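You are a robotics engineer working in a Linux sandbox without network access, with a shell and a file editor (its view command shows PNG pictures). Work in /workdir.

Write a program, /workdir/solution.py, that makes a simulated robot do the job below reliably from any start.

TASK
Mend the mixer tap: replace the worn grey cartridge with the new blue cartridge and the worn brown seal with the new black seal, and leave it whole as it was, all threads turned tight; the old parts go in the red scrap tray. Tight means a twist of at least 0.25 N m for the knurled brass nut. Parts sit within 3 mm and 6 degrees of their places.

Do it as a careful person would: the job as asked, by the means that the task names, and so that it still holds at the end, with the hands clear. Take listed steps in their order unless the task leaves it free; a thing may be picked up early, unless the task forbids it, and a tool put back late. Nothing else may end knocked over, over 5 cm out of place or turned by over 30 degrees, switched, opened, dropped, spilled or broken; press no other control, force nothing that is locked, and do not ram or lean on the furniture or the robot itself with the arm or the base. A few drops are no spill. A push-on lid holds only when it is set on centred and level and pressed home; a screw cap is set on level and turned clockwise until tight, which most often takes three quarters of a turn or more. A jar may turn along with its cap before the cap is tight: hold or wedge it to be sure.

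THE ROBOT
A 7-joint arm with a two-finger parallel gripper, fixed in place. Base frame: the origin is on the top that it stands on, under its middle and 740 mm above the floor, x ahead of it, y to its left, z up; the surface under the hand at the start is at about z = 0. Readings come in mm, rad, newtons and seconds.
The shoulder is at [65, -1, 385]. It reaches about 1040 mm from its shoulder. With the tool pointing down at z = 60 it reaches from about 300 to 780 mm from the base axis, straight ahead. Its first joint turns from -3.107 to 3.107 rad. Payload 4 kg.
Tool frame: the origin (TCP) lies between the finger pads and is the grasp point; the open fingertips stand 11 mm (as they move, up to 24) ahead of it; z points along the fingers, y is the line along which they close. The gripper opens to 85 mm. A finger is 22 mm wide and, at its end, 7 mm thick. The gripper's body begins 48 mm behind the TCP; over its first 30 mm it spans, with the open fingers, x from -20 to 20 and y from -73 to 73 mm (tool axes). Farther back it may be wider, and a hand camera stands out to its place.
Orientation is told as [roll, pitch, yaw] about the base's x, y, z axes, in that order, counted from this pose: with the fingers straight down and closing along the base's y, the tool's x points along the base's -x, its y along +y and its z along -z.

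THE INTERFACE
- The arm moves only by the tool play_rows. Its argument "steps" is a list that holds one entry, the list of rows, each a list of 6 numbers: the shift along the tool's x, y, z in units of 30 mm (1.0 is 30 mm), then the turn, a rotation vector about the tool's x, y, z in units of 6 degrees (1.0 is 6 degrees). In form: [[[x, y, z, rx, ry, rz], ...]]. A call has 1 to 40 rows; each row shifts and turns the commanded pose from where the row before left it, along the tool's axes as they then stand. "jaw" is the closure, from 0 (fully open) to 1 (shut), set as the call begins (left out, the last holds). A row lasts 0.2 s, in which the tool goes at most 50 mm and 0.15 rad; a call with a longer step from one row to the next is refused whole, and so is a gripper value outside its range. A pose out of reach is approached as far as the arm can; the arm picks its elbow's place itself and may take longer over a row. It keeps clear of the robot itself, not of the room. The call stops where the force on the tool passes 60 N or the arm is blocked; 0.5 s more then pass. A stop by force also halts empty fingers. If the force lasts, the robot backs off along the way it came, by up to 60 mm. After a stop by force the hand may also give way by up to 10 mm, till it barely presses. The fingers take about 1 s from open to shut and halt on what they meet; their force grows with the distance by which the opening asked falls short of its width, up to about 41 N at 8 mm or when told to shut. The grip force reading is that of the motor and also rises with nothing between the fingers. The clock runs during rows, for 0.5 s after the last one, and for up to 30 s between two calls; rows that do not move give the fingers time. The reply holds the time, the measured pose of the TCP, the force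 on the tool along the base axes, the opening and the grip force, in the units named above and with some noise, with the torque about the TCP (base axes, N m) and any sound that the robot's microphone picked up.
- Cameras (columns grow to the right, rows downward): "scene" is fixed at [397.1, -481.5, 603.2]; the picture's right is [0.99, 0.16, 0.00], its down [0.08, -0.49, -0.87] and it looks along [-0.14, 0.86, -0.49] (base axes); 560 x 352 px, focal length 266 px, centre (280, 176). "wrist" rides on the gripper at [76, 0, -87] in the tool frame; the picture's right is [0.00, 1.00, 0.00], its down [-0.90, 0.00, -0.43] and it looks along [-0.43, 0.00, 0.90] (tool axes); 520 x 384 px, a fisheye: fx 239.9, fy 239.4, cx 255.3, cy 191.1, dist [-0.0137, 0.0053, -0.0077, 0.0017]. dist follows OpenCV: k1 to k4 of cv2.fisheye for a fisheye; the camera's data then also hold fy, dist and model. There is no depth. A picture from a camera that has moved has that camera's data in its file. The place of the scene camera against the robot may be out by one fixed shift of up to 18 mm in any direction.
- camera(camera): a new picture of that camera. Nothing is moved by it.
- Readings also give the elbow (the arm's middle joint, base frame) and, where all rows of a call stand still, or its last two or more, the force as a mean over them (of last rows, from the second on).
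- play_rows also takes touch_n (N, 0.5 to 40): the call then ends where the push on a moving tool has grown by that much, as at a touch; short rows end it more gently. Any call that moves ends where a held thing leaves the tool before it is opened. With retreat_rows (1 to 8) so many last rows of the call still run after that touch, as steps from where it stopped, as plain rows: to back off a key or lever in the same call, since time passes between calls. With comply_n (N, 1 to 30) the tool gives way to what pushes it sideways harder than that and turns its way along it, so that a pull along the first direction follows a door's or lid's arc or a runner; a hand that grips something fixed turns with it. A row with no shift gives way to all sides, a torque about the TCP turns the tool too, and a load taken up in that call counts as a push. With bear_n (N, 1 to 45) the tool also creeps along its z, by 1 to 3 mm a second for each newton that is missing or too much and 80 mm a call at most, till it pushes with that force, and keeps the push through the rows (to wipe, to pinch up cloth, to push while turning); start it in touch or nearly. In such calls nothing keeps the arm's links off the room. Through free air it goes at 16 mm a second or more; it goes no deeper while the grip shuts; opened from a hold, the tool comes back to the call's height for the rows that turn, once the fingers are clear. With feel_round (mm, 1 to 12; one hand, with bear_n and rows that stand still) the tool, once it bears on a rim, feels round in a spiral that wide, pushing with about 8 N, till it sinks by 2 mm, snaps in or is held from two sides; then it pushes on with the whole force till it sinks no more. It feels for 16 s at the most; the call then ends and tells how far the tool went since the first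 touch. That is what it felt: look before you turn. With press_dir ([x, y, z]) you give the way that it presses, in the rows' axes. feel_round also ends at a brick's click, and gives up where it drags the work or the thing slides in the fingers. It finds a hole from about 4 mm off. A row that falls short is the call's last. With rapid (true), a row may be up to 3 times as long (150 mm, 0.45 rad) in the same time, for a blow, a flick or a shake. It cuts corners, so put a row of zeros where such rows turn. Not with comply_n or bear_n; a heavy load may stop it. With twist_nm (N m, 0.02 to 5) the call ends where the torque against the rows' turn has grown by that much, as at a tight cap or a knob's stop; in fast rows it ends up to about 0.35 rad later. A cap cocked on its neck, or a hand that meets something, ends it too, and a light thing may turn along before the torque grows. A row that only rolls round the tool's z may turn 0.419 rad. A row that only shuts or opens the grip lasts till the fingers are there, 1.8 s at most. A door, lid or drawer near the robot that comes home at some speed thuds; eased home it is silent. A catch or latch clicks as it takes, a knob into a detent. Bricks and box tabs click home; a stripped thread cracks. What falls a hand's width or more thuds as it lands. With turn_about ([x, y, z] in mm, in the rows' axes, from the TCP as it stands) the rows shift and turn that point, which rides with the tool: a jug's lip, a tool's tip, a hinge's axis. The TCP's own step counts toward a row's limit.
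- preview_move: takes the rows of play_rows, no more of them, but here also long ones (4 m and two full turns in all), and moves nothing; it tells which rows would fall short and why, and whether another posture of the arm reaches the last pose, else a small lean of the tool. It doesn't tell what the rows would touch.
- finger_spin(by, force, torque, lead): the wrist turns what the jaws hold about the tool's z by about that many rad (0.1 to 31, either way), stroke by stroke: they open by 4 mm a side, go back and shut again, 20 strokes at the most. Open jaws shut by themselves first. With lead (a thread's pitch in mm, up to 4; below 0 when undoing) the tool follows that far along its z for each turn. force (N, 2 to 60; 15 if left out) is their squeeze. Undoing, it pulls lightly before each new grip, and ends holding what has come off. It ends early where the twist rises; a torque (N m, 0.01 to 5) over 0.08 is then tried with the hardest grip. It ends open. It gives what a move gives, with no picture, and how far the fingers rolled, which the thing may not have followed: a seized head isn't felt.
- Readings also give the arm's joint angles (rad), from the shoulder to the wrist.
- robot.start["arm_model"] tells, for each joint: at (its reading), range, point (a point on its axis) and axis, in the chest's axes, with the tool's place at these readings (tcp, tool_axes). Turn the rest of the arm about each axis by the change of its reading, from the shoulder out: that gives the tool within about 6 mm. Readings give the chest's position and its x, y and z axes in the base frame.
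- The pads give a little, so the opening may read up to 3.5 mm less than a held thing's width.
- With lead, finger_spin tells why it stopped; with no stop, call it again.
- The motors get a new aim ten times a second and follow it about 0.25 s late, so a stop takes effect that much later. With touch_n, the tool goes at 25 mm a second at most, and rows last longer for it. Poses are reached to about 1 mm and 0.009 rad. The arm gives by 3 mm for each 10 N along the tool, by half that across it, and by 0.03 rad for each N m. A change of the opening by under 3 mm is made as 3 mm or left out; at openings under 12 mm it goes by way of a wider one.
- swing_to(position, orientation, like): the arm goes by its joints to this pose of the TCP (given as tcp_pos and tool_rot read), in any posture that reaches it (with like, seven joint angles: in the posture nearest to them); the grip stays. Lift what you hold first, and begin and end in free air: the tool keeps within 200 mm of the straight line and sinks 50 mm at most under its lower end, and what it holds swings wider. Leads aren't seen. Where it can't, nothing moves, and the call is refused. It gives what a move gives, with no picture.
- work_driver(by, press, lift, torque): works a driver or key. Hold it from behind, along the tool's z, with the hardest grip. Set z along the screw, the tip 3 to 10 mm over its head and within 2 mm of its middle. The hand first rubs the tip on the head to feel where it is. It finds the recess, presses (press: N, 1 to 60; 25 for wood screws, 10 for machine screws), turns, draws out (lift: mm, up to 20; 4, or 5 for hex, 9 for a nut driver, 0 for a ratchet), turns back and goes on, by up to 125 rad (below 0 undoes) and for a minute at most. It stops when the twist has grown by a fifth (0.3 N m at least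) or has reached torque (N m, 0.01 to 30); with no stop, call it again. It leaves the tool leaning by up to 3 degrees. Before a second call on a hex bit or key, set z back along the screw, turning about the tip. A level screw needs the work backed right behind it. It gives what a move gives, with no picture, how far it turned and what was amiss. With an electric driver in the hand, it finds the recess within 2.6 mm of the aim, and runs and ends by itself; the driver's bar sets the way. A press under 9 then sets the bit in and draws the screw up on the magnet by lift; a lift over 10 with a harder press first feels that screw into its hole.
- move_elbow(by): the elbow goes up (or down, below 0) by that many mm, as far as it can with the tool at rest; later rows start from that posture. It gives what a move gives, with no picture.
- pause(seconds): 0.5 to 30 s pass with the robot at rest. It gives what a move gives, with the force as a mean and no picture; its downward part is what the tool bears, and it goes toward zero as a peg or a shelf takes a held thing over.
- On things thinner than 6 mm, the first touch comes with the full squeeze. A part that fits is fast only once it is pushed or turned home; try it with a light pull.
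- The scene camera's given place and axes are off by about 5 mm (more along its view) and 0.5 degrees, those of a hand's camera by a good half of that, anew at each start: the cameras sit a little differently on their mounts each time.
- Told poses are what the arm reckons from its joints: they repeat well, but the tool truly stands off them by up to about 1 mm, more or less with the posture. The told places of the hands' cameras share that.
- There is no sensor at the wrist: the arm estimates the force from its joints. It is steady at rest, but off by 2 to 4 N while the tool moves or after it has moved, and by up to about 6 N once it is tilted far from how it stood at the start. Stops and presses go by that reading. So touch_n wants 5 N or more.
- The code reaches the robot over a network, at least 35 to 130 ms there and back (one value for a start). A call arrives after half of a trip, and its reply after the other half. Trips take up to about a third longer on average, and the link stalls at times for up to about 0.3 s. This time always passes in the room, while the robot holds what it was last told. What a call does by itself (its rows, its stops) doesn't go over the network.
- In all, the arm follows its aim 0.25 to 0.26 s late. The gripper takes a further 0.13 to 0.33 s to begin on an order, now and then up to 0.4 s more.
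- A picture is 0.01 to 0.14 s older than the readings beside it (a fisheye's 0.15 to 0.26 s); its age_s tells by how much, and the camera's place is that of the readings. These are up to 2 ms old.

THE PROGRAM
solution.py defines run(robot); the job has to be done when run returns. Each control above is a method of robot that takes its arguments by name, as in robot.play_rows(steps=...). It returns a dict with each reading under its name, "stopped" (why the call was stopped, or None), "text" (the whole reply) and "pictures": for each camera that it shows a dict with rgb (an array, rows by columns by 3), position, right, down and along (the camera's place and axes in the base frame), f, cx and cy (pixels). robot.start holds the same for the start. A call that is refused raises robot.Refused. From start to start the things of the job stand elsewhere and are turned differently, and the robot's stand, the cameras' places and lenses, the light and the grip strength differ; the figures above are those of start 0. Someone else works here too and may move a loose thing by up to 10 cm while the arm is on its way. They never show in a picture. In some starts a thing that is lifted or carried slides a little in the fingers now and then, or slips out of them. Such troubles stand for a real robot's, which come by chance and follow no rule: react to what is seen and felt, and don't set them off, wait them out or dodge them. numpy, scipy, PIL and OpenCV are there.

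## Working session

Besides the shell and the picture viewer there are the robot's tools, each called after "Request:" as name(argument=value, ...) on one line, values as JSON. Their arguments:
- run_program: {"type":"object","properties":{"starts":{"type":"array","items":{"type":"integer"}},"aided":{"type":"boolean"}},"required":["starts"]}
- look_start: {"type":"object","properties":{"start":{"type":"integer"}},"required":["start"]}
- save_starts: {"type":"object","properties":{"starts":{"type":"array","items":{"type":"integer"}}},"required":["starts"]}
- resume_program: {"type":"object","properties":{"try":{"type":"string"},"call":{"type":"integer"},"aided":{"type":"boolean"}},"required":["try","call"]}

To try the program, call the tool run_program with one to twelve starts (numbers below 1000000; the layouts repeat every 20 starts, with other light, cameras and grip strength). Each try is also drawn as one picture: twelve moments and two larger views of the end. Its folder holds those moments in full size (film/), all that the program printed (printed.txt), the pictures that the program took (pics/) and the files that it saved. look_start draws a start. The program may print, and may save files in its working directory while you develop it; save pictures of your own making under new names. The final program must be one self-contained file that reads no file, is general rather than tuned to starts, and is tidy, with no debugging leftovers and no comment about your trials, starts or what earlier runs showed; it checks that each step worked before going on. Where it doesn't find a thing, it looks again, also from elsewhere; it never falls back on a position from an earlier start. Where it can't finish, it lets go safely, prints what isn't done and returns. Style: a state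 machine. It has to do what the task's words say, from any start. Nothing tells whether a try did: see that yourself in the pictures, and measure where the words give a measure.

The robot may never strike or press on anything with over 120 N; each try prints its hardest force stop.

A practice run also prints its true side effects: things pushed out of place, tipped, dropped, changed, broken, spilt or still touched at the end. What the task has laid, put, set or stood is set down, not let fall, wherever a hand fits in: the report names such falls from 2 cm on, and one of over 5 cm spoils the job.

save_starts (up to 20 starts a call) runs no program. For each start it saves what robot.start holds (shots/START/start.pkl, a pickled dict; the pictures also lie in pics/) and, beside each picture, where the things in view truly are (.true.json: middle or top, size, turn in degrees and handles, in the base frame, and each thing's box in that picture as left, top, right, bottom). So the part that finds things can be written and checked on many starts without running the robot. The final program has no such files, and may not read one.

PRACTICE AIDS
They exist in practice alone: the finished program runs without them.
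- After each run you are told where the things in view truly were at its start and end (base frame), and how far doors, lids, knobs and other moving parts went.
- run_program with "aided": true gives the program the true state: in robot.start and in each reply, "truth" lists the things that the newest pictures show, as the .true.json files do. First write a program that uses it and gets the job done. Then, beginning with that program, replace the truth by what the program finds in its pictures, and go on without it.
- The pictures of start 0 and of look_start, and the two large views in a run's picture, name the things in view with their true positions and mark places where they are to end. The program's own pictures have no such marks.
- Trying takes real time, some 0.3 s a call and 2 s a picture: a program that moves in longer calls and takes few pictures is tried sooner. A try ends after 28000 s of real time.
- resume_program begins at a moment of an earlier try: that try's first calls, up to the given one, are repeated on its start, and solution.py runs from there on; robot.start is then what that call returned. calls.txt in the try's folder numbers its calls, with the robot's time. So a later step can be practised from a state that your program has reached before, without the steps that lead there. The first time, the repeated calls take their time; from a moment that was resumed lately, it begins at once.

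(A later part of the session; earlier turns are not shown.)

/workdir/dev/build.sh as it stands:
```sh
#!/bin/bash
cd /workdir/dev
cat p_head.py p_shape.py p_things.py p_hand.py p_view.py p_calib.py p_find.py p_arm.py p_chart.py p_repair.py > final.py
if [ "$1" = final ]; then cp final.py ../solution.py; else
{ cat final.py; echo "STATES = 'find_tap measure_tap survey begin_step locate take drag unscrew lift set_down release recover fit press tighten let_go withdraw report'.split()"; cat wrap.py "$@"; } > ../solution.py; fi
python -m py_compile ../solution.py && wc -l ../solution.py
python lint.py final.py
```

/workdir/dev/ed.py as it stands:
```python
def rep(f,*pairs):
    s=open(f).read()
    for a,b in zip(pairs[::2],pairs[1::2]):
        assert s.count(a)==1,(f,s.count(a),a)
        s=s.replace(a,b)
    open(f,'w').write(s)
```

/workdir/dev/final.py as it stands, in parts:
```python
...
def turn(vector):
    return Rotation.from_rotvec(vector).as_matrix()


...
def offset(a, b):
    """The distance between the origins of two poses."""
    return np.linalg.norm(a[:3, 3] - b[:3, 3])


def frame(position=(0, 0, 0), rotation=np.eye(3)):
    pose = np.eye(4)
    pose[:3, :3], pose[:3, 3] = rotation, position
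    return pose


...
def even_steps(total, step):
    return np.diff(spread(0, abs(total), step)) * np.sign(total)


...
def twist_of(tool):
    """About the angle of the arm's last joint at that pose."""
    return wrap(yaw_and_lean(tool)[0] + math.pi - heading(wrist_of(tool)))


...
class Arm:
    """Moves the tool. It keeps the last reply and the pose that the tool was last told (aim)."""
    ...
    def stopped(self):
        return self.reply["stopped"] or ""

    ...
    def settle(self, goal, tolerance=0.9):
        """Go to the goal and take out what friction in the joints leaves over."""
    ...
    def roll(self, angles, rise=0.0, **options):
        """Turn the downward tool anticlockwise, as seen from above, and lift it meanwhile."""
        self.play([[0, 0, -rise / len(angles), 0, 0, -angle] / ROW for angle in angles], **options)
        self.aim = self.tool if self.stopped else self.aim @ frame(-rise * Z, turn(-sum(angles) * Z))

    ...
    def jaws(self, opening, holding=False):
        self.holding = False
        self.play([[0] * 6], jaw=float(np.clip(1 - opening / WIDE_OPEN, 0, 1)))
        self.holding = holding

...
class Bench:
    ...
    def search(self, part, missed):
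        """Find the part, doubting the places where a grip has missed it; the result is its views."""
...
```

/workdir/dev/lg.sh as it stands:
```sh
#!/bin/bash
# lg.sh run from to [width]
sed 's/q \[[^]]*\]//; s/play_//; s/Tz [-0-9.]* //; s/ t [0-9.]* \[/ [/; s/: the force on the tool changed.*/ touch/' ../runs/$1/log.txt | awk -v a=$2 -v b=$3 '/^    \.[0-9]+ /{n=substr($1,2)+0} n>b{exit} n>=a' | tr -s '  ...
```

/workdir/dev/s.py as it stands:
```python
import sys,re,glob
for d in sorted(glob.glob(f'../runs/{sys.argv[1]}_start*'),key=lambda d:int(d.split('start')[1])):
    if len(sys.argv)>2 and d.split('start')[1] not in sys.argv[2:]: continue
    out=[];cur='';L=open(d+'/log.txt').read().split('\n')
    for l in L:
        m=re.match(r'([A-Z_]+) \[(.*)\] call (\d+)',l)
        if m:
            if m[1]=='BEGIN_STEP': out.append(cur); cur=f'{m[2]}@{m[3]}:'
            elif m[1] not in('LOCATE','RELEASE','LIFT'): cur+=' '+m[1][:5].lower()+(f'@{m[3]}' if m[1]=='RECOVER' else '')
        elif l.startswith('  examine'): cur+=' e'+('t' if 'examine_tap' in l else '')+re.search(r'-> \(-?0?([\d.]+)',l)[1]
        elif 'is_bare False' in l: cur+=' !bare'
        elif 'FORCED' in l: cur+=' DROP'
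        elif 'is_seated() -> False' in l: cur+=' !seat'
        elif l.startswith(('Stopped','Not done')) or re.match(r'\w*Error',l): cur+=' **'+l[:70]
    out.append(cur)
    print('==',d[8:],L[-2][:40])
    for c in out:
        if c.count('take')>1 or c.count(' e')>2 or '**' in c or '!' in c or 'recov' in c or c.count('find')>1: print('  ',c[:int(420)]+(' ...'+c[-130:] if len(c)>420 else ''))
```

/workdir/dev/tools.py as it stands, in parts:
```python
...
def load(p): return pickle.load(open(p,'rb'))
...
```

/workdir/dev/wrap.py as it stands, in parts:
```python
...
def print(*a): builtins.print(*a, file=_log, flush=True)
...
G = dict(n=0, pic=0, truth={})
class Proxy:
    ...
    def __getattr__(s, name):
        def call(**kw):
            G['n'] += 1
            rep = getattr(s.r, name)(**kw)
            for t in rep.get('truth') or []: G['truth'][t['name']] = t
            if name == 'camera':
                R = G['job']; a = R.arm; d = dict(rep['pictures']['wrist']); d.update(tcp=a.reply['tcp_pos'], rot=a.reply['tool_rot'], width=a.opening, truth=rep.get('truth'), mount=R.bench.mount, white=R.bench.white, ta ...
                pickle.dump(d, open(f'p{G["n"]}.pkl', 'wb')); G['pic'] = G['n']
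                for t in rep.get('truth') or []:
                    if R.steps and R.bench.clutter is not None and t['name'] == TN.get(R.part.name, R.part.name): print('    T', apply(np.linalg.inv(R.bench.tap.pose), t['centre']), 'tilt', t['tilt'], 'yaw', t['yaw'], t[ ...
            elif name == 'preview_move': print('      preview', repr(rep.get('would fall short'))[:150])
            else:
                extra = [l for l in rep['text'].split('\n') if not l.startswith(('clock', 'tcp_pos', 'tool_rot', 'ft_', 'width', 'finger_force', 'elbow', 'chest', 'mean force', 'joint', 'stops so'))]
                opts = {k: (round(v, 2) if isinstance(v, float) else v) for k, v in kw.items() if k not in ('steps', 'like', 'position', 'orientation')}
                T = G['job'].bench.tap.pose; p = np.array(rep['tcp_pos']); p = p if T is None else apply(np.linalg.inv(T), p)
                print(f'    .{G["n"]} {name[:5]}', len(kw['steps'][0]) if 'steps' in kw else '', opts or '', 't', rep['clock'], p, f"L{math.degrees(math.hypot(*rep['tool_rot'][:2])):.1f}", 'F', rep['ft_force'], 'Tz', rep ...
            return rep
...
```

```bash
cd /workdir/dev && sed -n '88,150p' ../runs/041_start315/calls.txt | awk '{printf "%s:%.1f%s ", $1, $2-t, ($4=="play_rows"?"":substr($4,1,1)); t=$2}'; echo; echo; sed -n '88,150p' ../runs/042_start315/calls.txt | awk '{printf "%s:%.1f%s ", $1, $2-t, ($4=="play_rows"?"":substr($4,1,1)); t=$2}'; echo; cat > z3.py <<'E'
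import glob,json,numpy as np
def L(d): return [(int(f[-14:-11]),np.array(json.load(open(f))['position']),np.array(json.load(open(f))['along'])) for f in sorted(glob.glob(f'../runs/{d}/pics/*wrist.json'))]
a,b=L('041_start315'),L('042_start315'); print(len(a),len(b),[x[0] for x in a])
for x in a:
    y=min(b,key=lambda y:np.linalg.norm(x[1]-y[1])); e=np.linalg.norm(x[1]-y[1])
    if e>5: print(x[0],y[0],x[1],e.round(1))
E
python z3.py
```

```text
88:132.8c 89:1.2 90:0.8 91:0.1c 92:2.5 93:1.8 94:1.0s 95:0.8 96:0.1c 97:1.8 98:1.0 99:2.2 100:1.9 101:1.2 102:0.8 103:1.9 104:2.9 105:1.2 106:3.0 107:1.9 108:2.9 109:1.2 110:2.8 111:1.9 112:3.6 113:2.2 114:2.8 115:0.8 116:1.7 117:2.9 118:1.1 119:2.9 120:1.9 121:2.8 122:1.3 123:2.9 124:2.1 125:2.9 126:1.2 127:2.8 128:0.8 129:1.9 130:3.0 131:1.2 132:2.9 133:1.8 134:2.9 135:1.2 136:2.9 137:1.9 138:2.9 139:1.1 140:2.9 141:1.8 142:1.2 143:4.2 144:0.8 145:0.1c 146:1.9 147:2.6 148:1.2 149:1.4 150:1.4 

88:129.4c 89:1.3 90:0.8 91:0.1c 92:2.3 93:1.8 94:0.7 95:0.1c 96:1.7 97:1.0 98:2.2 99:2.1 100:1.2 101:0.8 102:1.8 103:3.0 104:1.1 105:2.9 106:0.8 107:1.8 108:2.9 109:2.1 110:2.9 111:1.8 112:2.9 113:1.4 114:2.8 115:1.9 116:2.9 117:1.4 118:2.9 119:0.8 120:1.9 121:2.8 122:1.4 123:2.9 124:0.8 125:1.9 126:2.8 127:1.2 128:2.9 129:1.9 130:3.0 131:1.1 132:3.1 133:1.9 134:2.8 135:1.4 136:2.9 137:1.9 138:2.8 139:1.2 140:2.9 141:1.7 142:1.3 143:4.3 144:0.8 145:0.1c 146:1.9 147:2.5 148:1.2 149:1.3 150:1.4 
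78 78 [0, 7, 11, 15, 24, 30, 36, 41, 46, 52, 57, 68, 78, 81, 86, 97, 106, 109, 115, 174, 183, 186, 191, 201, 210, 213, 218, 231, 239, 242, 247, 258, 266, 269, 274, 277, 281, 285, 289, 307, 311, 314, 319, 325, 333, 336, 342, 346, 349, 365, 369, 372, 378, 382, 385, 409, 413, 416, 421, 425, 428, 501, 505, 508, 512, 516, 519, 538, 542, 545, 550, 554, 558, 578, 582, 585, 589, 592]
11 11 [ 504.3 -348.9  425.6] 7.0
```

Request:
resume_program(try="043_start315", call=360)

```text
start 315: the program ran to its end; ended at 553 s after 0 calls; force stops 0; side effects: none; picture: runs/053_start315/film.png
truly, at the start (base frame, mm): new blue cartridge middle [170.0, -235.0, 40.0], turned -69.0 degrees; new black seal middle [150.0, -181.0, 8.0], turned -69.0 degrees; chrome shroud middle [401.0, -294.0, 87.0], turned -51.0 degrees; mixer handle middle [376.0, -313.0, 119.0], turned -51.0 degrees; red scrap tray top [504.0, -454.0, 4.0], turned -51.0 degrees; tap leaflet middle [509.0, -138.0, 133.0], turned -55.0 degrees; basin mixer box middle [297.0, 251.0, 30.0], turned -48.0 degrees
truly, at the end (base frame, mm): new blue cartridge middle [401.0, -294.0, 89.0], turned -50.0 degrees; new black seal middle [401.0, -294.0, 87.0], turned -116.0 degrees; pressure ring middle [402.0, -294.0, 95.0], turned -36.0 degrees; chrome shroud middle [381.0, -463.0, 19.0], turned -47.0 degrees; mixer handle middle [307.0, -242.0, 13.0], turned 9.0 degrees; knurled brass nut middle [332.0, -529.0, 16.0], turned -46.0 degrees; worn grey cartridge middle [509.0, -476.0, 40.0], turned -54.0 degrees; worn brown seal middle [503.0, -426.0, 8.0], turned -40.0 degrees; red scrap tray top [504.0, -455.0, 4.0], turned -51.0 degrees; tap leaflet middle [509.0, -138.0, 133.0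], turned -55.0 degrees; red scrap tray middle [504.0, -455.0, 8.0], turned -51.0 degrees; spares tray middle [160.0, -207.0, 8.0], turned -69.0 degrees
tcp_pos: [400.9, -294.7, 172.2]; tool_rot: [-0.003, -0.005, 0.681]; ft_force: [-0.9, -0.6, -1.3]; ft_torque: [0.23, -0.09, 0.01]; width: 85.2; joint angles: [-0.422, 0.66, 0.443, 1.829, -0.407, 0.74, -1.374]; elbow: [294.9, -112.0, 715.2]; out of reach, approached as far as the arm can: row 1
```

```bash
cd /workdir/dev && ls -la --time-style=full-iso -d ../runs/04[123]_start315 ../runs/053* | cut -c35-; cat ../runs/041_start315/pics/000_scene.json; echo; grep -B1 -E "^    \.[0-9]+ (swing|move_)" ../runs/042_start315/log.txt | grep -v "^--" | sed 's/F \[[^]]*\] Tz [-0-9.]* w [0-9.]*//; s/out of reach.*/OOR/' | tr -s ' ' | cut -c1-100 | tail -52
```

```text
-01-04 09:06:00.030622983 +0000 ../runs/041_start315
-01-04 09:35:32.950697762 +0000 ../runs/042_start315
-01-04 09:56:01.958749600 +0000 ../runs/043_start315
-01-04 10:30:56.026837924 +0000 ../runs/053_start315
{"position": [227.4, -487.9, 757.7], "right": [0.8544, -0.5196, 0.0], "down": [-0.3929, -0.6461, -0.6543], "along": [0.34, 0.559, -0.7562], "f": 228.6, "cx": 280.0, "cy": 176.0, "age_s": 0.105}
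 .1 play_ 1 t 1.3 [488.2 30.4 354.9] L0.0 q [-1. 1.3 2.7] 
 .2 move_ {'by': 300} t 3.4 [488.1 30.5 354.9] L0.1 q [-0.3 1.2 3. ] OOR
 .3 swing t 4.5 [488.1 30.3 354.9] L0.0 q [-0.3 1.2 3. ] 
MEASURE_TAP [handle] call 12 t 24.8
 .13 move_ {'by': 300} t 27.5 [ 0.8 -55.9 339.7] L0.1 q [ 0.5 1.2 -1.5] OOR
 .14 play_ 1 t 28.3 [ 0.7 -55.8 339.4] L0.1 q [ 0.5 1.2 -1.5] 
 .15 swing t 30.6 [ 0.7 -55.8 339.4] L0.2 q [-0.1 1.2 -1.7] 
 .17 play_ 3 t 32.8 [ -0.2 -0.2 259.8] L0.3 q [-0.1 0.9 -1.9] 
 .18 swing t 33.6 [ -0.1 -0.4 260.2] L0.2 q [-0.1 0.9 -1.9] 
 .21 play_ 12 t 37.5 [ -0.3 -0.2 259.9] L0.2 q [-0.5 1. -0.5] 
 .22 move_ {'by': 300} t 38.8 [ -0.3 -0.1 260. ] L0.2 q [-0.4 0.9 -0.4] OOR
 .23 swing t 40.0 [ -0.5 0.5 259.5] L0.2 q [-0.2 0.9 -0.3] 
 .26 play_ 12 t 43.9 [ -0.2 -0. 259.8] L0.1 q [-0.5 1. 1. ] 
 .27 move_ {'by': 300} t 45.2 [ -0.1 0. 260.5] L0.0 q [-0.4 1. 1.1] OOR
 .28 swing t 46.4 [ 0. 0. 260.2] L0.0 q [-0.2 0.9 1.2] 
 .31 play_ 3 t 48.5 [ -0.2 0.2 164.7] L0.1 q [-0.2 0.7 1.2] 
 .32 swing t 49.3 [ -0.5 0. 165.1] L0.0 q [-0.2 0.7 1.2] 
 .35 play_ 12 t 53.1 [ -0.4 0.5 164.8] L0.2 q [ 0.3 0.7 -0. ] 
 .36 swing t 55.0 [ -0.6 0.2 164.3] L0.3 q [-0.1 0.7 -0.3] 
 .39 play_ 12 t 58.9 [ 0.3 0.6 165.2] L0.2 q [ 0.3 0.7 -1.5] 
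 .40 move_ {'by': 300} t 59.8 [ 0.4 0.4 165.5] L0.2 q [ 0.3 0.7 -1.5] OOR
 .41 swing t 61.4 [ -0.1 0. 165.2] L0.1 q [ 0. 0.7 -1.8] 
 .158 play_ 8 t 254.2 [ 0.2 -0.3 170.2] L0.3 q [ 0.4 0.7 -1.4] 
 .159 move_ {'by': 300} t 255.5 [ 0.6 -0.2 170.2] L0.2 q [ 0.2 0.7 -1.6] OOR
 .160 swing t 256.7 [ 0.2 0.3 169.6] L0.2 q [ 0. 0.7 -1.7] 
 .303 play_ 6 t 452.0 [ -77.7 -197.9 63.5] L0.2 q [-0.2 0.3 -1. ] 
 .304 swing t 456.0 [ -79.1 -199.2 63.6] L0.4 q [0.2 0.3 0. ] 
 .326 play_ 1 {'jaw': 0.0} t 503.8 [ 0.5 0. 170.1] L0.1 q [ 0.7 0.8 -1.2] 
 .327 move_ {'by': 300} t 505.8 [ 0.7 0.2 170.2] L0.0 q [ 0.1 0.7 -1.6] OOR
 .328 swing t 506.8 [ 0.2 0.1 169.8] L0.2 q [ 0. 0.7 -1.7] 
 .339 play_ 12 t 519.5 [ 199.9 -139.9 63.7] L0.2 q [-0.3 1. -0.1] 
 .340 move_ {'by': 300} t 520.8 [ 200. -139.9 63.5] L0.2 q [-0.2 1. -0. ] OOR
 .341 swing t 522.9 [ 199.7 -139.3 64.2] L0.3 q [0.3 1. 0.3] 
 .362 play_ 1 {'jaw': 0.0} t 555.5 [ -0.2 0.1 169.9] L0.2 q [ 0.7 0.8 -1.2] 
 .363 move_ {'by': 300} t 557.4 [ -0.2 0.1 170.2] L0.2 q [ 0.2 0.7 -1.6] OOR
 .364 swing t 558.6 [ -0.4 0.1 169.8] L0.2 q [ 0. 0.7 -1.7] 
 .450 play_ 1 {'jaw': 0.0} t 702.8 [ -0.1 0.4 170.4] L0.1 q [-0.2 0.7 -1.9] 
 .451 swing t 703.7 [ 0. 0.2 170.3] L0.1 q [-0.2 0.7 -1.9] 
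 .462 play_ 2 t 714.7 [ 120.6 -119.6 74.9] L0.0 q [-0.1 0.7 -1.6] 
 .463 swing t 716.2 [ 120.2 -120.3 74.6] L0.1 q [ 0.1 0.7 -1.4] 
 .491 play_ 1 {'jaw': 0.0} t 754.8 [ -0.5 -0.3 169.9] L0.3 q [ 0.1 0.7 -1.7] 
 .492 swing t 755.9 [ -0.4 -0.5 169.9] L0.3 q [ 0.1 0.7 -1.7] 
 .503 play_ 9 t 770.8 [-126. -23.8 65.2] L0.1 q [-0.1 0.1 -1.1] 
 .504 swing t 775.0 [-125.5 -23.8 64.8] L0.2 q [ 0.1 0.1 -0. ] 
 .529 play_ 1 {'jaw': 0.0} t 806.8 [ -0.4 -0.7 170.4] L0.2 q [ 0.8 0.9 -1.1] 
 .530 move_ {'by': 300} t 809.0 [ -0.1 -0.5 170.5] L0.2 q [ 0.1 0.7 -1.6] OOR
 .531 swing t 810.0 [ -0.2 -0.4 170.3] L0.2 q [ 0. 0.7 -1.7] 
```

```bash
cd /workdir/dev && python - <<'E'
from ed import rep
rep('wrap.py','''            for t in rep.get('truth') or []: G['truth'][t['name']] = t
''','''            for t in rep.get('truth') or []: G['truth'][t['name']] = t
            so = [l for l in rep['text'].split('\\n') if l.startswith('stops so')]
            if so and so != G.get('so'): G['so'] = so; builtins.print('STOP at call', G['n'], name, so); print('FORCESTOP', rep['text'].replace('\\n', '; '))
''')
E
./build.sh
```

```text
2022 ../solution.py
unused globals set()
unused attrs set()
long lines []
```

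Request:
run_program(starts=[315,335,355,375,395,415,320,321,322,323,324,325], aided=true)

```text
start 315: the program ran to its end; ended at 962 s after 604 calls; force stops 0; side effects: none; picture: runs/054_start315/film.png
truly, at the start (base frame, mm): new blue cartridge middle [170.0, -235.0, 40.0], turned -69.0 degrees; new black seal middle [150.0, -181.0, 8.0], turned -69.0 degrees; chrome shroud middle [401.0, -294.0, 87.0], turned -51.0 degrees; mixer handle middle [376.0, -313.0, 119.0], turned -51.0 degrees; red scrap tray top [504.0, -454.0, 4.0], turned -51.0 degrees; tap leaflet middle [509.0, -138.0, 133.0], turned -55.0 degrees; basin mixer box middle [297.0, 251.0, 30.0], turned -48.0 degrees
truly, at the end (base frame, mm): chrome shroud middle [401.0, -294.0, 87.0], turned -55.0 degrees; mixer handle middle [376.0, -313.0, 119.0], turned -53.0 degrees; worn grey cartridge middle [509.0, -476.0, 40.0], turned -53.0 degrees; worn brown seal middle [456.0, -435.0, 8.0], turned -51.0 degrees; red scrap tray top [504.0, -455.0, 4.0], turned -51.0 degrees; red scrap tray middle [504.0, -455.0, 8.0], turned -51.0 degrees; tap leaflet middle [509.0, -138.0, 133.0], turned -55.0 degrees
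left 0

start 335: the program ran to its end; ended at 794 s after 523 calls; force stops 0; side effects: none; picture: runs/054_start335/film.png
truly, at the start (base frame, mm): new blue cartridge middle [170.0, -235.0, 40.0], turned -69.0 degrees; new black seal middle [150.0, -181.0, 8.0], turned -69.0 degrees; chrome shroud middle [401.0, -294.0, 87.0], turned -51.0 degrees; mixer handle middle [376.0, -313.0, 119.0], turned -51.0 degrees; red scrap tray top [504.0, -454.0, 4.0], turned -51.0 degrees; spares tray middle [160.0, -207.0, 8.0], turned -69.0 degrees
truly, at the end (base frame, mm): chrome shroud middle [401.0, -294.0, 87.0], turned -51.0 degrees; mixer handle middle [377.0, -314.0, 119.0], turned -51.0 degrees; worn grey cartridge middle [507.0, -478.0, 40.0], turned -53.0 degrees; worn brown seal middle [502.0, -431.0, 8.0], turned -48.0 degrees; red scrap tray top [505.0, -455.0, 4.0], turned -51.0 degrees; red scrap tray middle [505.0, -455.0, 8.0], turned -51.0 degrees; tap leaflet middle [509.0, -138.0, 133.0], turned -55.0 degrees
left 0

start 355: the program ran to its end; ended at 903 s after 602 calls; force stops 0; side effects: none; picture: runs/054_start355/film.png
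truly, at the start (base frame, mm): new blue cartridge middle [170.0, -235.0, 40.0], turned -69.0 degrees; new black seal middle [150.0, -181.0, 8.0], turned -69.0 degrees; chrome shroud middle [401.0, -294.0, 87.0], turned -51.0 degrees; mixer handle middle [376.0, -313.0, 119.0], turned -51.0 degrees; red scrap tray top [504.0, -454.0, 4.0], turned -51.0 degrees; spares tray middle [160.0, -207.0, 8.0], turned -69.0 degrees
truly, at the end (base frame, mm): chrome shroud middle [401.0, -293.0, 87.0], turned -51.0 degrees; mixer handle middle [377.0, -314.0, 119.0], turned -52.0 degrees; worn grey cartridge middle [473.0, -432.0, 40.0], turned -52.0 degrees; worn brown seal middle [512.0, -437.0, 20.0], turned -144.0 degrees; red scrap tray top [505.0, -456.0, 4.0], turned -51.0 degrees; red scrap tray middle [505.0, -456.0, 8.0], turned -51.0 degrees; tap leaflet middle [509.0, -138.0, 133.0], turned -55.0 degrees
left 0

start 375: the program ran to its end; ended at 876 s after 587 calls; force stops 0; side effects: none; picture: runs/054_start375/film.png
truly, at the start (base frame, mm): new blue cartridge middle [170.0, -235.0, 40.0], turned -69.0 degrees; new black seal middle [150.0, -181.0, 8.0], turned -69.0 degrees; chrome shroud middle [401.0, -294.0, 87.0], turned -51.0 degrees; mixer handle middle [376.0, -313.0, 119.0], turned -51.0 degrees; red scrap tray top [504.0, -454.0, 4.0], turned -51.0 degrees; tap leaflet middle [509.0, -138.0, 133.0], turned -55.0 degrees
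truly, at the end (base frame, mm): chrome shroud middle [402.0, -294.0, 87.0], turned -52.0 degrees; mixer handle middle [377.0, -313.0, 119.0], turned -52.0 degrees; worn grey cartridge middle [510.0, -475.0, 40.0], turned -52.0 degrees; worn brown seal middle [502.0, -430.0, 8.0], turned -52.0 degrees; red scrap tray top [505.0, -456.0, 4.0], turned -51.0 degrees; red scrap tray middle [505.0, -456.0, 8.0], turned -51.0 degrees; tap leaflet middle [509.0, -138.0, 133.0], turned -55.0 degrees
left 0

start 395: the program ran to its end; ended at 780 s after 536 calls; force stops 0; side effects: none; picture: runs/054_start395/film.png
truly, at the start (base frame, mm): new blue cartridge middle [170.0, -235.0, 40.0], turned -69.0 degrees; new black seal middle [150.0, -181.0, 8.0], turned -69.0 degrees; chrome shroud middle [401.0, -294.0, 87.0], turned -51.0 degrees; mixer handle middle [376.0, -313.0, 119.0], turned -51.0 degrees; red scrap tray top [504.0, -454.0, 4.0], turned -51.0 degrees; spares tray middle [160.0, -207.0, 8.0], turned -69.0 degrees
truly, at the end (base frame, mm): chrome shroud middle [401.0, -294.0, 87.0], turned -51.0 degrees; mixer handle middle [376.0, -313.0, 119.0], turned -52.0 degrees; worn grey cartridge middle [509.0, -477.0, 40.0], turned -51.0 degrees; worn brown seal middle [503.0, -430.0, 8.0], turned -51.0 degrees; red scrap tray top [505.0, -455.0, 4.0], turned -51.0 degrees; red scrap tray middle [505.0, -455.0, 8.0], turned -51.0 degrees; tap leaflet middle [509.0, -138.0, 133.0], turned -55.0 degrees
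left 0

start 415: the program ran to its end; ended at 790 s after 540 calls; force stops 0; side effects: none; picture: runs/054_start415/film.png
truly, at the start (base frame, mm): new blue cartridge middle [170.0, -235.0, 40.0], turned -69.0 degrees; new black seal middle [150.0, -181.0, 8.0], turned -69.0 degrees; chrome shroud middle [401.0, -294.0, 87.0], turned -51.0 degrees; mixer handle middle [376.0, -313.0, 119.0], turned -51.0 degrees; red scrap tray top [504.0, -454.0, 4.0], turned -51.0 degrees; spares tray middle [160.0, -207.0, 8.0], turned -69.0 degrees
truly, at the end (base frame, mm): chrome shroud middle [401.0, -295.0, 87.0], turned -52.0 degrees; mixer handle middle [377.0, -313.0, 119.0], turned -51.0 degrees; worn grey cartridge middle [509.0, -477.0, 40.0], turned -52.0 degrees; worn brown seal middle [504.0, -431.0, 8.0], turned -52.0 degrees; red scrap tray top [505.0, -455.0, 4.0], turned -51.0 degrees; red scrap tray middle [505.0, -455.0, 8.0], turned -51.0 degrees; tap leaflet middle [509.0, -138.0, 133.0], turned -55.0 degrees
left 0

start 320: the program ran to its end; ended at 760 s after 513 calls; force stops 0; side effects: none; picture: runs/054_start320/film.png
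truly, at the start (base frame, mm): new blue cartridge middle [293.0, 247.0, 40.0], turned 29.0 degrees; new black seal middle [242.0, 219.0, 8.0], turned 29.0 degrees; chrome shroud middle [328.0, 449.0, 87.0], turned 41.0 degrees; mixer handle middle [348.0, 425.0, 119.0], turned 41.0 degrees; red scrap tray top [485.0, 557.0, 4.0], turned 41.0 degrees; tap leaflet middle [234.0, 643.0, 133.0], turned 26.0 degrees; spares tray middle [267.0, 232.0, 8.0], turned 29.0 degrees; red scrap tray middle [485.0, 557.0, 8.0], turned 41.0 degrees
truly, at the end (base frame, mm): chrome shroud middle [328.0, 449.0, 87.0], turned 41.0 degrees; mixer handle middle [348.0, 425.0, 119.0], turned 41.0 degrees; worn grey cartridge middle [498.0, 573.0, 40.0], turned 39.0 degrees; worn brown seal middle [458.0, 553.0, 8.0], turned 40.0 degrees; red scrap tray top [485.0, 558.0, 4.0], turned 41.0 degrees; red scrap tray middle [485.0, 558.0, 8.0], turned 41.0 degrees; tap leaflet middle [234.0, 643.0, 133.0], turned 26.0 degrees
left 0

start 321: the program ran to its end; ended at 291 s after 188 calls; force stops 0; side effects: none; picture: runs/054_start321/film.png
truly, at the start (base frame, mm): new blue cartridge middle [362.0, 241.0, 40.0], turned -6.0 degrees; new black seal middle [304.0, 247.0, 8.0], turned -6.0 degrees; chrome shroud middle [502.0, 285.0, 87.0], turned 2.0 degrees; mixer handle middle [503.0, 254.0, 119.0], turned 2.0 degrees; red scrap tray top [693.0, 271.0, 4.0], turned 2.0 degrees; spares tray middle [332.0, 244.0, 8.0], turned -6.0 degrees; tap leaflet middle [395.0, 521.0, 133.0], turned -15.0 degrees
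truly, at the end (base frame, mm): new blue cartridge middle [362.0, 241.0, 40.0], turned -6.0 degrees; new black seal middle [304.0, 247.0, 8.0], turned -6.0 degrees; pressure ring middle [504.0, 285.0, 95.0], turned -3.0 degrees; chrome shroud middle [386.0, 122.0, 19.0], turned 2.0 degrees; mixer handle middle [606.0, 167.0, 13.0], turned 91.0 degrees; worn grey cartridge middle [504.0, 285.0, 90.0], turned 1.0 degrees; worn brown seal middle [504.0, 285.0, 88.0], turned 1.0 degrees; red scrap tray top [693.0, 271.0, 4.0], turned 2.0 degrees; basin mixer box middle [5.0, 532.0, 30.0], turned 5.0 degrees; spares tray middle [332.0, 244.0, 8.0], turned -6.0 degrees
left 12

start 322: the program ran to its end; ended at 810 s after 528 calls; force stops 0; side effects: none; picture: runs/054_start322/film.png
truly, at the start (base frame, mm): new blue cartridge middle [382.0, -116.0, 40.0], turned -40.0 degrees; new black seal middle [337.0, -79.0, 8.0], turned -40.0 degrees; chrome shroud middle [571.0, -110.0, 87.0], turned -39.0 degrees; mixer handle middle [551.0, -135.0, 119.0], turned -39.0 degrees; red scrap tray top [706.0, -246.0, 4.0], turned -39.0 degrees; tap leaflet middle [661.0, 61.0, 133.0], turned -47.0 degrees; spares tray middle [359.0, -97.0, 8.0], turned -40.0 degrees
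truly, at the end (base frame, mm): chrome shroud middle [570.0, -110.0, 87.0], turned -39.0 degrees; mixer handle middle [552.0, -135.0, 119.0], turned -38.0 degrees; worn grey cartridge middle [730.0, -263.0, 40.0], turned -41.0 degrees; worn brown seal middle [699.0, -224.0, 8.0], turned -43.0 degrees; red scrap tray top [706.0, -246.0, 4.0], turned -39.0 degrees; red scrap tray middle [706.0, -246.0, 8.0], turned -39.0 degrees; tap leaflet middle [661.0, 61.0, 133.0], turned -47.0 degrees
left 0

start 323: the program ran to its end; ended at 825 s after 518 calls; force stops 0; side effects: none; picture: runs/054_start323/film.png
truly, at the start (base frame, mm): new blue cartridge middle [314.0, 263.0, 40.0], turned -15.0 degrees; new black seal middle [258.0, 278.0, 8.0], turned -15.0 degrees; chrome shroud middle [487.0, 213.0, 87.0], turned -7.0 degrees; mixer handle middle [483.0, 181.0, 119.0], turned -7.0 degrees; red scrap tray top [673.0, 171.0, 4.0], turned -7.0 degrees; basin mixer box middle [30.0, 528.0, 30.0], turned -4.0 degrees; tap leaflet middle [513.0, 449.0, 133.0], turned 0.0 degrees; spares tray middle [285.0, 271.0, 8.0], turned -15.0 degrees
truly, at the end (base frame, mm): chrome shroud middle [486.0, 214.0, 87.0], turned 4.0 degrees; mixer handle middle [483.0, 181.0, 119.0], turned -6.0 degrees; worn grey cartridge middle [693.0, 158.0, 40.0], turned -9.0 degrees; worn brown seal middle [657.0, 187.0, 8.0], turned -9.0 degrees; red scrap tray top [674.0, 171.0, 4.0], turned -7.0 degrees; red scrap tray middle [674.0, 171.0, 8.0], turned -7.0 degrees; tap leaflet middle [513.0, 449.0, 133.0], turned 0.0 degrees
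left 0

start 324: the program ran to its end; ended at 779 s after 521 calls; force stops 0; side effects: none; picture: runs/054_start324/film.png
truly, at the start (base frame, mm): new blue cartridge middle [610.0, 397.0, 40.0], turned -137.0 degrees; new black seal middle [652.0, 437.0, 8.0], turned -137.0 degrees; chrome shroud middle [526.0, 194.0, 87.0], turned -131.0 degrees; mixer handle middle [503.0, 215.0, 119.0], turned -131.0 degrees; red scrap tray top [386.0, 65.0, 4.0], turned -131.0 degrees; red scrap tray middle [386.0, 65.0, 8.0], turned -131.0 degrees; tap leaflet middle [759.0, 108.0, 133.0], turned -142.0 degrees
truly, at the end (base frame, mm): chrome shroud middle [527.0, 194.0, 87.0], turned -131.0 degrees; mixer handle middle [504.0, 216.0, 119.0], turned -132.0 degrees; worn grey cartridge middle [361.0, 61.0, 40.0], turned -130.0 degrees; worn brown seal middle [403.0, 75.0, 8.0], turned -128.0 degrees; red scrap tray top [386.0, 65.0, 4.0], turned -131.0 degrees; red scrap tray middle [386.0, 65.0, 8.0], turned -131.0 degrees
left 0

start 325: the program ran to its end; ended at 894 s after 596 calls; force stops 0; side effects: none; picture: runs/054_start325/film.png
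truly, at the start (base frame, mm): new blue cartridge middle [386.0, 47.0, 40.0], turned -29.0 degrees; new black seal middle [336.0, 75.0, 8.0], turned -29.0 degrees; chrome shroud middle [506.0, 216.0, 87.0], turned 7.0 degrees; mixer handle middle [510.0, 185.0, 119.0], turned 7.0 degrees; red scrap tray top [697.0, 219.0, 4.0], turned 7.0 degrees; basin mixer box middle [-11.0, 417.0, 30.0], turned 10.0 degrees; tap leaflet middle [543.0, 445.0, 133.0], turned 9.0 degrees
truly, at the end (base frame, mm): chrome shroud middle [507.0, 217.0, 87.0], turned 8.0 degrees; mixer handle middle [509.0, 185.0, 119.0], turned 7.0 degrees; worn grey cartridge middle [655.0, 241.0, 40.0], turned 2.0 degrees; worn brown seal middle [717.0, 223.0, 8.0], turned -30.0 degrees; red scrap tray top [699.0, 218.0, 4.0], turned 7.0 degrees; red scrap tray middle [699.0, 218.0, 8.0], turned 7.0 degrees; tap leaflet middle [543.0, 445.0, 133.0], turned 9.0 degrees
left 0
```

```bash
cd /workdir/dev && python s.py 054 2>&1 | cut -c1-220; ./lg.sh 054_start321 138 190 150 | grep -vE "^ \.[0-9]+ 1 \[" | cut -c1-150
```

```text
== 054_start315 The tap is mended.
   handle@43: take set_d recov@54 e.45
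   new seal@275: e.60 take set_d e.55 take fit press
   handle@491: e.45 take set_d e.25 take set_d e.58 take fit press
== 054_start320 The tap is mended.
== 054_start321 Not done: nut set aside; pressure ring s
   nut@88: take unscr set_d recov@142 !seat et.04 e.00 **Stopped: the nut is not to be found. let_g withd repor **Not done: nut set aside; pressure ring set aside; worn seal in the scr
== 054_start322 The tap is mended.
   handle@40: take set_d !bare e.49
== 054_start323 The tap is mended.
== 054_start324 The tap is mended.
== 054_start325 The tap is mended.
   nut@88: take unscr set_d recov@139 e.55
   nut@348: e.55 take set_d recov@363 e.51 take set_d e.50 take set_d e.54 take fit tight press
== 054_start335 The tap is mended.
   new seal@268: e.62 take set_d e.59 take fit press
== 054_start355 The tap is mended.
   worn seal@180: take recov@190 take set_d e.25
   new seal@289: e.63 take set_d e.65 take fit recov@326 !seat et.04 e.60 take fit press
== 054_start375 The tap is mended.
   new seal@266: e.62 take set_d e.58 take fit recov@303 e.60 take fit press
   pressure ring@351: e.59 take fit recov@367 e.60 take fit press
== 054_start395 The tap is mended.
   new seal@269: e.59 take set_d e.63 take fit press
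== 054_start415 The tap is mended.
   new seal@272: e.65 take set_d e.62 take fit press
 .138 3 {'touch_n': 14} [ -0.1 -1.1 112.5] L0.3 F [0.0, 0.5, -0.8] w 44.9 
 .139 11 [ 0.4 -0.1 116.7] L0.0 F [0.5, -0.6, -0.2] w 44.9 
LIFT [nut] call 139 t 229.3
 .140 6 [ 0.4 -0.1 138.8] L0.0 F [0.3, 0.0, -1.0] w 44.4 
 .141 3 [ -0.1 -0.6 161.5] L0.0 F [0.5, 0.9, -0.5] w 44.4 
SET_DOWN [nut] call 141 t 232.2
 .142 17 [ 41.6 -39.8 160.8] L0.2 F [0.9, 0.6, -0.1] w 32.8 stopped in row 6: the held thing left the tool; the commanded pose is 
RECOVER [nut] call 142 t 233.7
The nut has slipped out of the fingers.
 .143 1 {'jaw': 0.31} [ 41.6 -39.9 160.7] L0.2 F [0.5, 0.4, 0.3] w 58.8 
 .144 2 [ 41.5 -39.9 210.9] L0.1 F [0.8, 0.9, 0.2] w 58.8 
 .145 pause {'seconds': 2} [ 41.4 -39.9 210.8] L0.2 F [0.9, 0.9, 0.4] w 58.8 
LOCATE [nut] call 145 t 239.0
 .146 1 {'jaw': 0.0} [ 41.4 -39.9 210.8] L0.2 F [0.9, 0.9, 0.3] w 85.2 
 .147 move_ {'by': 300} [ 41.6 -40. 210.9] L0.2 F [0.0, 1.0, -0.1] w 85.2 out of reach, approached as far as the arm can: row 1
 .148 swing [ 41.7 -39.8 211.4] L0.3 F [0.5, 0.1, 0.9] w 85.2 
 .149 3 [ 0.4 0.2 169.4] L0.2 F [0.5, 0.6, 0.6] w 85.2 
 L[is_seated] nut 0.01 <[ 0.5 -0.1 66.8] tilt 0 yaw 0>
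 is_seated() -> False p151 0.2s
 .152 3 [ 0.3 89.9 190.1] L0.3 F [-0.3, 1.2, 0.2] w 85.2 
 .155 3 [ -0.7 -10.2 190.5] L0.2 F [0.5, 0.5, 1.4] w 85.2 
 examine_tap(nut) -> (0.04 <[-1.8 -1.4 73.1] tilt 18 yaw -139>) p157 1.9s
 .158 3 [ 41.5 -39.2 240.2] L0.1 F [-0.4, -0.2, -0.1] w 85.2 
 .161 4 [ -0.1 -150. 240.2] L0.2 F [-0.2, 0.1, 0.3] w 85.2 
 .164 7 [119.8 29.9 239.1] L0.2 F [-0.9, 0.6, 0.1] w 85.2 
 T [138.2 450.7 22. ] tilt 89 yaw -155.0 [-9.0, 54.0]
 .167 5 [104.9 -39.3 100.4] L0.2 F [0.4, 0.1, 0.6] w 85.2 
 .170 3 [ 104.9 -134.1 100.7] L0.2 F [0.6, 0.1, 0.1] w 85.2 
 follow(handle) -> 0.81 p172 0.1s
 examine(nut) -> (0.00 None) p172 1.4s
 .173 6 [ 210.7 -110.3 240.5] L0.1 F [-0.3, 0.3, 1.0] w 85.2 
 .176 11 [-121. 29. 239.8] L0.1 F [-0.2, -0.4, 1.2] w 85.2 
 .179 5 [-223.3 -77.5 239.9] L0.3 F [0.1, 0.8, 0.1] w 85.2 
 .182 13 [ 218.7 -144.5 240.2] L0.1 F [0.2, 0.6, 1.2] w 85.2 
 .185 40 [-449.6 26.2 239.8] L0.1 F [0.4, -0.2, -0.1] w 85.2 
Stopped: the nut is not to be found.
LET_GO [nut] call 187 t 289.6
WITHDRAW [nut] call 187 t 289.6
 .188 4 [-449.8 26.2 339.8] L0.2 F [0.1, 0.2, -0.3] w 85.2 
REPORT [nut] call 188 t 291.1
Not done: nut set aside; pressure ring set aside; worn seal in the scrap tray; worn cartridge in the scrap tray; new cartridge fitted; new seal fitted
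```

```bash
cd /workdir/dev && ls ../runs/054_start321/film; python - <<'E'
import cv2,numpy as np,glob
from tools import load
p=load('../runs/054_start321/p166.pkl'); f=cv2.imread('../runs/054_start321/film.png')
a=p['rgb'][...,::-1]; b=f[600:,:640]; b=cv2.resize(b,(614,384))
cv2.imwrite('/tmp/a.png',np.hstack([a,b])); print([ (t['name'],t.get('box')) for t in p['truth'] if 'nut' in t['name']])
E
```

```text
00_0s.png
01_25s.png
02_42s.png
03_60s.png
04_80s.png
05_103s.png
06_133s.png
07_157s.png
08_186s.png
09_220s.png
10_258s.png
11_291s.png
[('knurled brass nut', None)]
```

View /tmp/a.png

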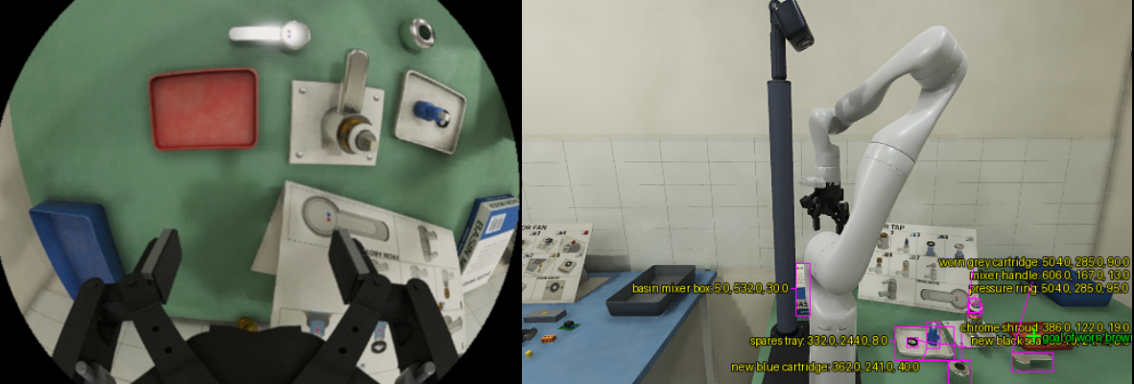

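```bash
cd /workdir/dev && cat > z4.py <<'E'
# natural and forced drops: where let go, where found
import sys,re,glob,os,numpy as np
from collections import Counter
rows=[];N=0
for d in sorted(glob.glob('../runs/0[2-9]*_start*')):
    if not os.path.exists(d+'/log.txt'): continue
    txt=open(d+'/log.txt').read(); on=None; forced=False
    if 'RECOVER [' not in txt and 'TAKE [' not in txt: continue
    N+='FORCED' not in txt
    for l in txt.split('\n'):
        if m:=re.match(r'    \.(\d+) .* t ([\d.]+) \[([^\]]*)\]',l): p=np.array(m[3].split(),float)
        if l.startswith('FORCED'): forced=True
        if l.startswith('RECOVER'): on=[re.search(r'\[(.*)\]',l)[1],p,forced,None]; forced=False
        elif on and l.startswith('    T '): on[3]=np.array(re.search(r'\[([^\]]*)\]',l)[1].split(),float)
        elif on and l.startswith(('TAKE','BEGIN','Stopped')): rows.append((d[8:],*on,l[:4])); on=None
print(N,'natural runs;',Counter((r[1],r[3]) for r in rows))
for r in rows:
    if r[4] is None and r[5]=='Stop' or r[4] is not None and (np.hypot(*r[4][:2])>330 or r[4][1]>90 or r[5]=='Stop'): print(r[0],r[1],r[2].round(),'F' if r[3] else 'nat',None if r[4] is None else r[4].round(),r[5])
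print('natural:'); print([(r[1][:7],int(np.hypot(*r[2][:2])),int(r[2][2])) for r in rows if not r[3]])
E
python z4.py
```

```text
63 natural runs; Counter({('handle', True): 58, ('nut', True): 26, ('worn cartridge', True): 18, ('pressure ring', True): 18, ('shroud', True): 17, ('worn seal', True): 16, ('worn seal', False): 13, ('new cartridge', True): 13, ('nut', False): 8, ('handle', False): 7, ('new seal', False): 3, ('new seal', True): 2, ('pressure ring', False): 2})
022_start6 nut [ 40. -40. 169.] nat [184. 162.  16.] BEGI
029_start14 shroud [ 13. -79. 127.] F [168. 130.  19.] BEGI
029_start14 worn seal [ 49.  11. 162.] nat [115. 138.   4.] TAKE
029_start5 handle [-142.   40.   77.] F [-133.  110.   39.] BEGI
029_start6 new cartridge [ -8. -12. 156.] F [-100.  -60.   15.] Stop
031_start5 handle [-142.   39.   77.] F [-138.  112.   40.] BEGI
032_start6 nut [ 11. -49. 172.] F None Stop
036_start46 worn seal [169.  39.  78.] F [170. 139.  17.] TAKE
036_start48 nut [ -0. -80. 126.] F [ -3. -47.  71.] Stop
038_start204 handle [-64.  20. 154.] nat [-226.  135.   13.] BEGI
040_start64 handle [-126.   41.   77.] F [-122.  131.   43.] TAKE
040_start69 handle [-112.   36.   77.] F [-103.  106.   45.] BEGI
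054_start321 nut [ 42. -40. 161.] nat [138. 451.  22.] Stop
natural:
[('nut', 0, 139), ('nut', 56, 168), ('worn se', 0, 148), ('worn se', 0, 147), ('new sea', 1, 128), ('worn se', 0, 148), ('worn se', 0, 147), ('worn se', 0, 148), ('worn se', 0, 147), ('worn se', 0, 147), ('worn se', 0, 147), ('worn se', 0, 147), ('nut', 143, 108), ('worn se', 50, 161), ('handle', 215, 73), ('handle', 110, 86), ('nut', 108, 107), ('worn se', 0, 148), ('handle', 123, 77), ('worn se', 0, 147), ('nut', 0, 138), ('handle', 67, 154), ('pressur', 31, 166), ('handle', 15, 166), ('handle', 311, 102), ('handle', 48, 166), ('nut', 57, 160), ('nut', 105, 90), ('nut', 158, 107), ('worn se', 1, 124), ('new sea', 102, 102), ('new sea', 141, 89), ('pressur', 246, 76)]
```

```bash
cd /workdir/dev && sed -n '299p;310p;360p;385p;444p;481p;497p' ../runs/041_start315/calls.txt | tr '\n' ';'; cat > ../solution.py <<'E'
def run(robot):
    print(*[l for l in robot.start['text'].split('\n') if not l.startswith(('chest','joints al','mean','finger'))],sep='; ')
E
```

```text
299 455.4 s swing_to;310 485.4 s play_rows;360 556.6 s move_elbow;385 586.6 s play_rows;444 700.0 s play_rows;481 747.7 s play_rows;497 768.0 s play_rows;
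```

Request:
resume_program(try="041_start315", call=496)

```text
start 315: the program ran to its end; ended at 766 s after 0 calls; force stops 0; side effects: none; picture: runs/055_start315/film.png
truly, at the start (base frame, mm): new blue cartridge middle [170.0, -235.0, 40.0], turned -69.0 degrees; new black seal middle [150.0, -181.0, 8.0], turned -69.0 degrees; chrome shroud middle [401.0, -294.0, 87.0], turned -51.0 degrees; mixer handle middle [376.0, -313.0, 119.0], turned -51.0 degrees; red scrap tray top [504.0, -454.0, 4.0], turned -51.0 degrees; tap leaflet middle [509.0, -138.0, 133.0], turned -55.0 degrees; basin mixer box middle [297.0, 251.0, 30.0], turned -48.0 degrees
truly, at the end (base frame, mm): new blue cartridge middle [401.0, -294.0, 89.0], turned -50.0 degrees; chrome shroud middle [401.0, -295.0, 87.0], turned -42.0 degrees; mixer handle middle [307.0, -242.0, 13.0], turned 9.0 degrees; worn grey cartridge middle [509.0, -476.0, 40.0], turned -54.0 degrees; worn brown seal middle [503.0, -426.0, 8.0], turned -40.0 degrees; red scrap tray top [504.0, -455.0, 4.0], turned -51.0 degrees; spares tray middle [160.0, -207.0, 8.0], turned -69.0 degrees; tap leaflet middle [509.0, -138.0, 133.0], turned -55.0 degrees; red scrap tray middle [504.0, -455.0, 8.0], turned -51.0 degrees
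clock: 766.4; tcp_pos: [299.8, -248.6, 125.0]; tool_rot: [0.0, 0.0, 0.675]; ft_force: [0.0, 0.4, 0.3]; ft_torque: [0.13, 0.0, 0.14]; width: 56.4; joint angles: [-0.78, 0.606, 0.035, 2.194, -0.058, 0.344, -1.602]; elbow: [226.0, -172.0, 731.1]
```

```bash
cd /workdir/dev && ./lg.sh 042_start315 97 106 150; cat final.py > ../solution.py; cat >> ../solution.py <<'E'

def run(robot):
    arm=Arm(robot); home=arm.tool; t0=twist_of(home); print('twist',t0)
    way=-1 if t0>0 else 1
    for opt in ({'touch_n':8},{}):
      for play in (14,11,8,5):
        arm.jaws(45+play+4); arm.jaws(45+play); out=[]
        for k in range(4):
            s=way*(-1)**k; goal=home@frame(rotation=turn(-way*math.pi*(1-k%2)*Z)); c=arm.reply['clock']
            arm.roll(even_steps(s*math.pi,0.41),**opt)
            out.append((round(arm.reply['clock']-c,1),arm.stopped[8:30],round(offset(arm.tool,home),1),[l[13:] for l in arm.reply['text'].split('\n') if l.startswith('stops so')]))
            arm.settle(goal)
        print(opt,play,round(arm.opening,1),out)
E
```

```text
 .97 2 [ 0. -0.3 138.2] L0.3 F [-1.0, -1.6, 1.0] w 59.1 
 .98 8 {'touch_n': 12} [-0.1 -0.3 98.2] L0.3 F [0.8, -0.5, 0.4] w 59.1 
 .99 1 {'jaw': 1.0} [-0.1 -0.3 98.6] L0.3 F [1.6, -1.5, 0.5] w 44.7 
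UNSCREW [nut] call 99 t 143.5
 .100 1 {'jaw': 0.31} [-0.1 -0.3 98.5] L0.3 F [0.6, -0.6, 0.4] w 58.8 
 .101 1 [-0.1 -0.3 98.6] L0.3 F [0.6, -0.3, 0.4] w 58.8 
 .102 1 {'jaw': 1.0} [-0.1 -0.3 98.6] L0.3 F [1.3, -1.3, 0.9] w 44.7 
 .103 11 [ 0.1 0.5 99.5] L0.3 F [2.1, -0.4, 0.3] w 44.7 
 .104 1 {'jaw': 0.31} [ 0.5 -0.3 99.2] L0.2 F [-1.1, -0.8, -1.0] w 58.8 
 .105 8 [ 0.1 -0.2 100.1] L0.3 F [0.2, 0.2, -1.0] w 58.8 
 .106 1 [-0.5 -0.5 98.5] L0.3 F [-0.1, -1.6, -1.0] w 58.8 
```

Request:
resume_program(try="042_start315", call=104)

```text
start 315: the program ran to its end; ended at 268 s after 56 calls; force stops 0; side effects: none; picture: runs/056_start315/film.png
truly, at the start (base frame, mm): new blue cartridge middle [170.0, -235.0, 40.0], turned -69.0 degrees; new black seal middle [150.0, -181.0, 8.0], turned -69.0 degrees; chrome shroud middle [401.0, -294.0, 87.0], turned -51.0 degrees; mixer handle middle [376.0, -313.0, 119.0], turned -51.0 degrees; red scrap tray top [504.0, -454.0, 4.0], turned -51.0 degrees; tap leaflet middle [509.0, -138.0, 133.0], turned -55.0 degrees; basin mixer box middle [297.0, 251.0, 30.0], turned -48.0 degrees
truly, at the end (base frame, mm): new blue cartridge middle [170.0, -235.0, 40.0], turned -69.0 degrees; new black seal middle [150.0, -181.0, 8.0], turned -69.0 degrees; chrome shroud middle [382.0, -463.0, 19.0], turned -51.0 degrees; mixer handle middle [308.0, -241.0, 13.0], turned 9.0 degrees; knurled brass nut middle [401.0, -294.0, 86.0], turned 129.0 degrees; worn grey cartridge middle [401.0, -294.0, 89.0], turned -51.0 degrees; red scrap tray top [504.0, -454.0, 4.0], turned -51.0 degrees; tap leaflet middle [509.0, -138.0, 133.0], turned -55.0 degrees; red scrap tray middle [504.0, -454.0, 8.0],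 turned -51.0 degrees; spares tray middle [160.0, -207.0, 8.0], turned -69.0 degrees
twist 1.3821796564761204
{'touch_n': 8} 14 58.8 [(2.9, '', np.float64(0.7), []), (3.6, '', np.float64(1.3), []), (2.8, '', np.float64(1.1), []), (2.9, '', np.float64(0.7), [])]
{'touch_n': 8} 11 56.1 [(2.9, '', np.float64(0.5), []), (2.8, '', np.float64(0.5), []), (2.9, '', np.float64(1.1), []), (2.9, '', np.float64(0.4), [])]
{'touch_n': 8} 8 52.8 [(2.8, '', np.float64(0.5), []), (2.9, '', np.float64(0.5), []), (2.8, '', np.float64(0.5), []), (2.9, '', np.float64(0.8), [])]
{'touch_n': 8} 5 50.1 [(2.9, '', np.float64(0.1), []), (2.9, '', np.float64(0.6), []), (2.8, '', np.float64(0.4), []), (3.0, '', np.float64(0.2), [])]
{} 14 58.8 [(2.9, '', np.float64(0.9), []), (2.8, '', np.float64(0.7), []), (2.9, '', np.float64(0.9), []), (2.8, '', np.float64(0.9), [])]
{} 11 56.1 [(2.9, '', np.float64(1.2), []), (2.9, '', np.float64(1.3), []), (2.9, '', np.float64(0.5), []), (2.9, '', np.float64(0.9), [])]
{} 8 52.8 [(2.8, '', np.float64(0.9), []), (2.9, '', np.float64(0.6), []), (2.9, '', np.float64(0.8), []), (2.9, '', np.float64(0.8), [])]
{} 5 50.1 [(2.8, '', np.float64(0.8), []), (2.9, '', np.float64(0.2), []), (2.8, '', np.float64(1.2), []), (2.9, '', np.float64(0.8), [])]
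```

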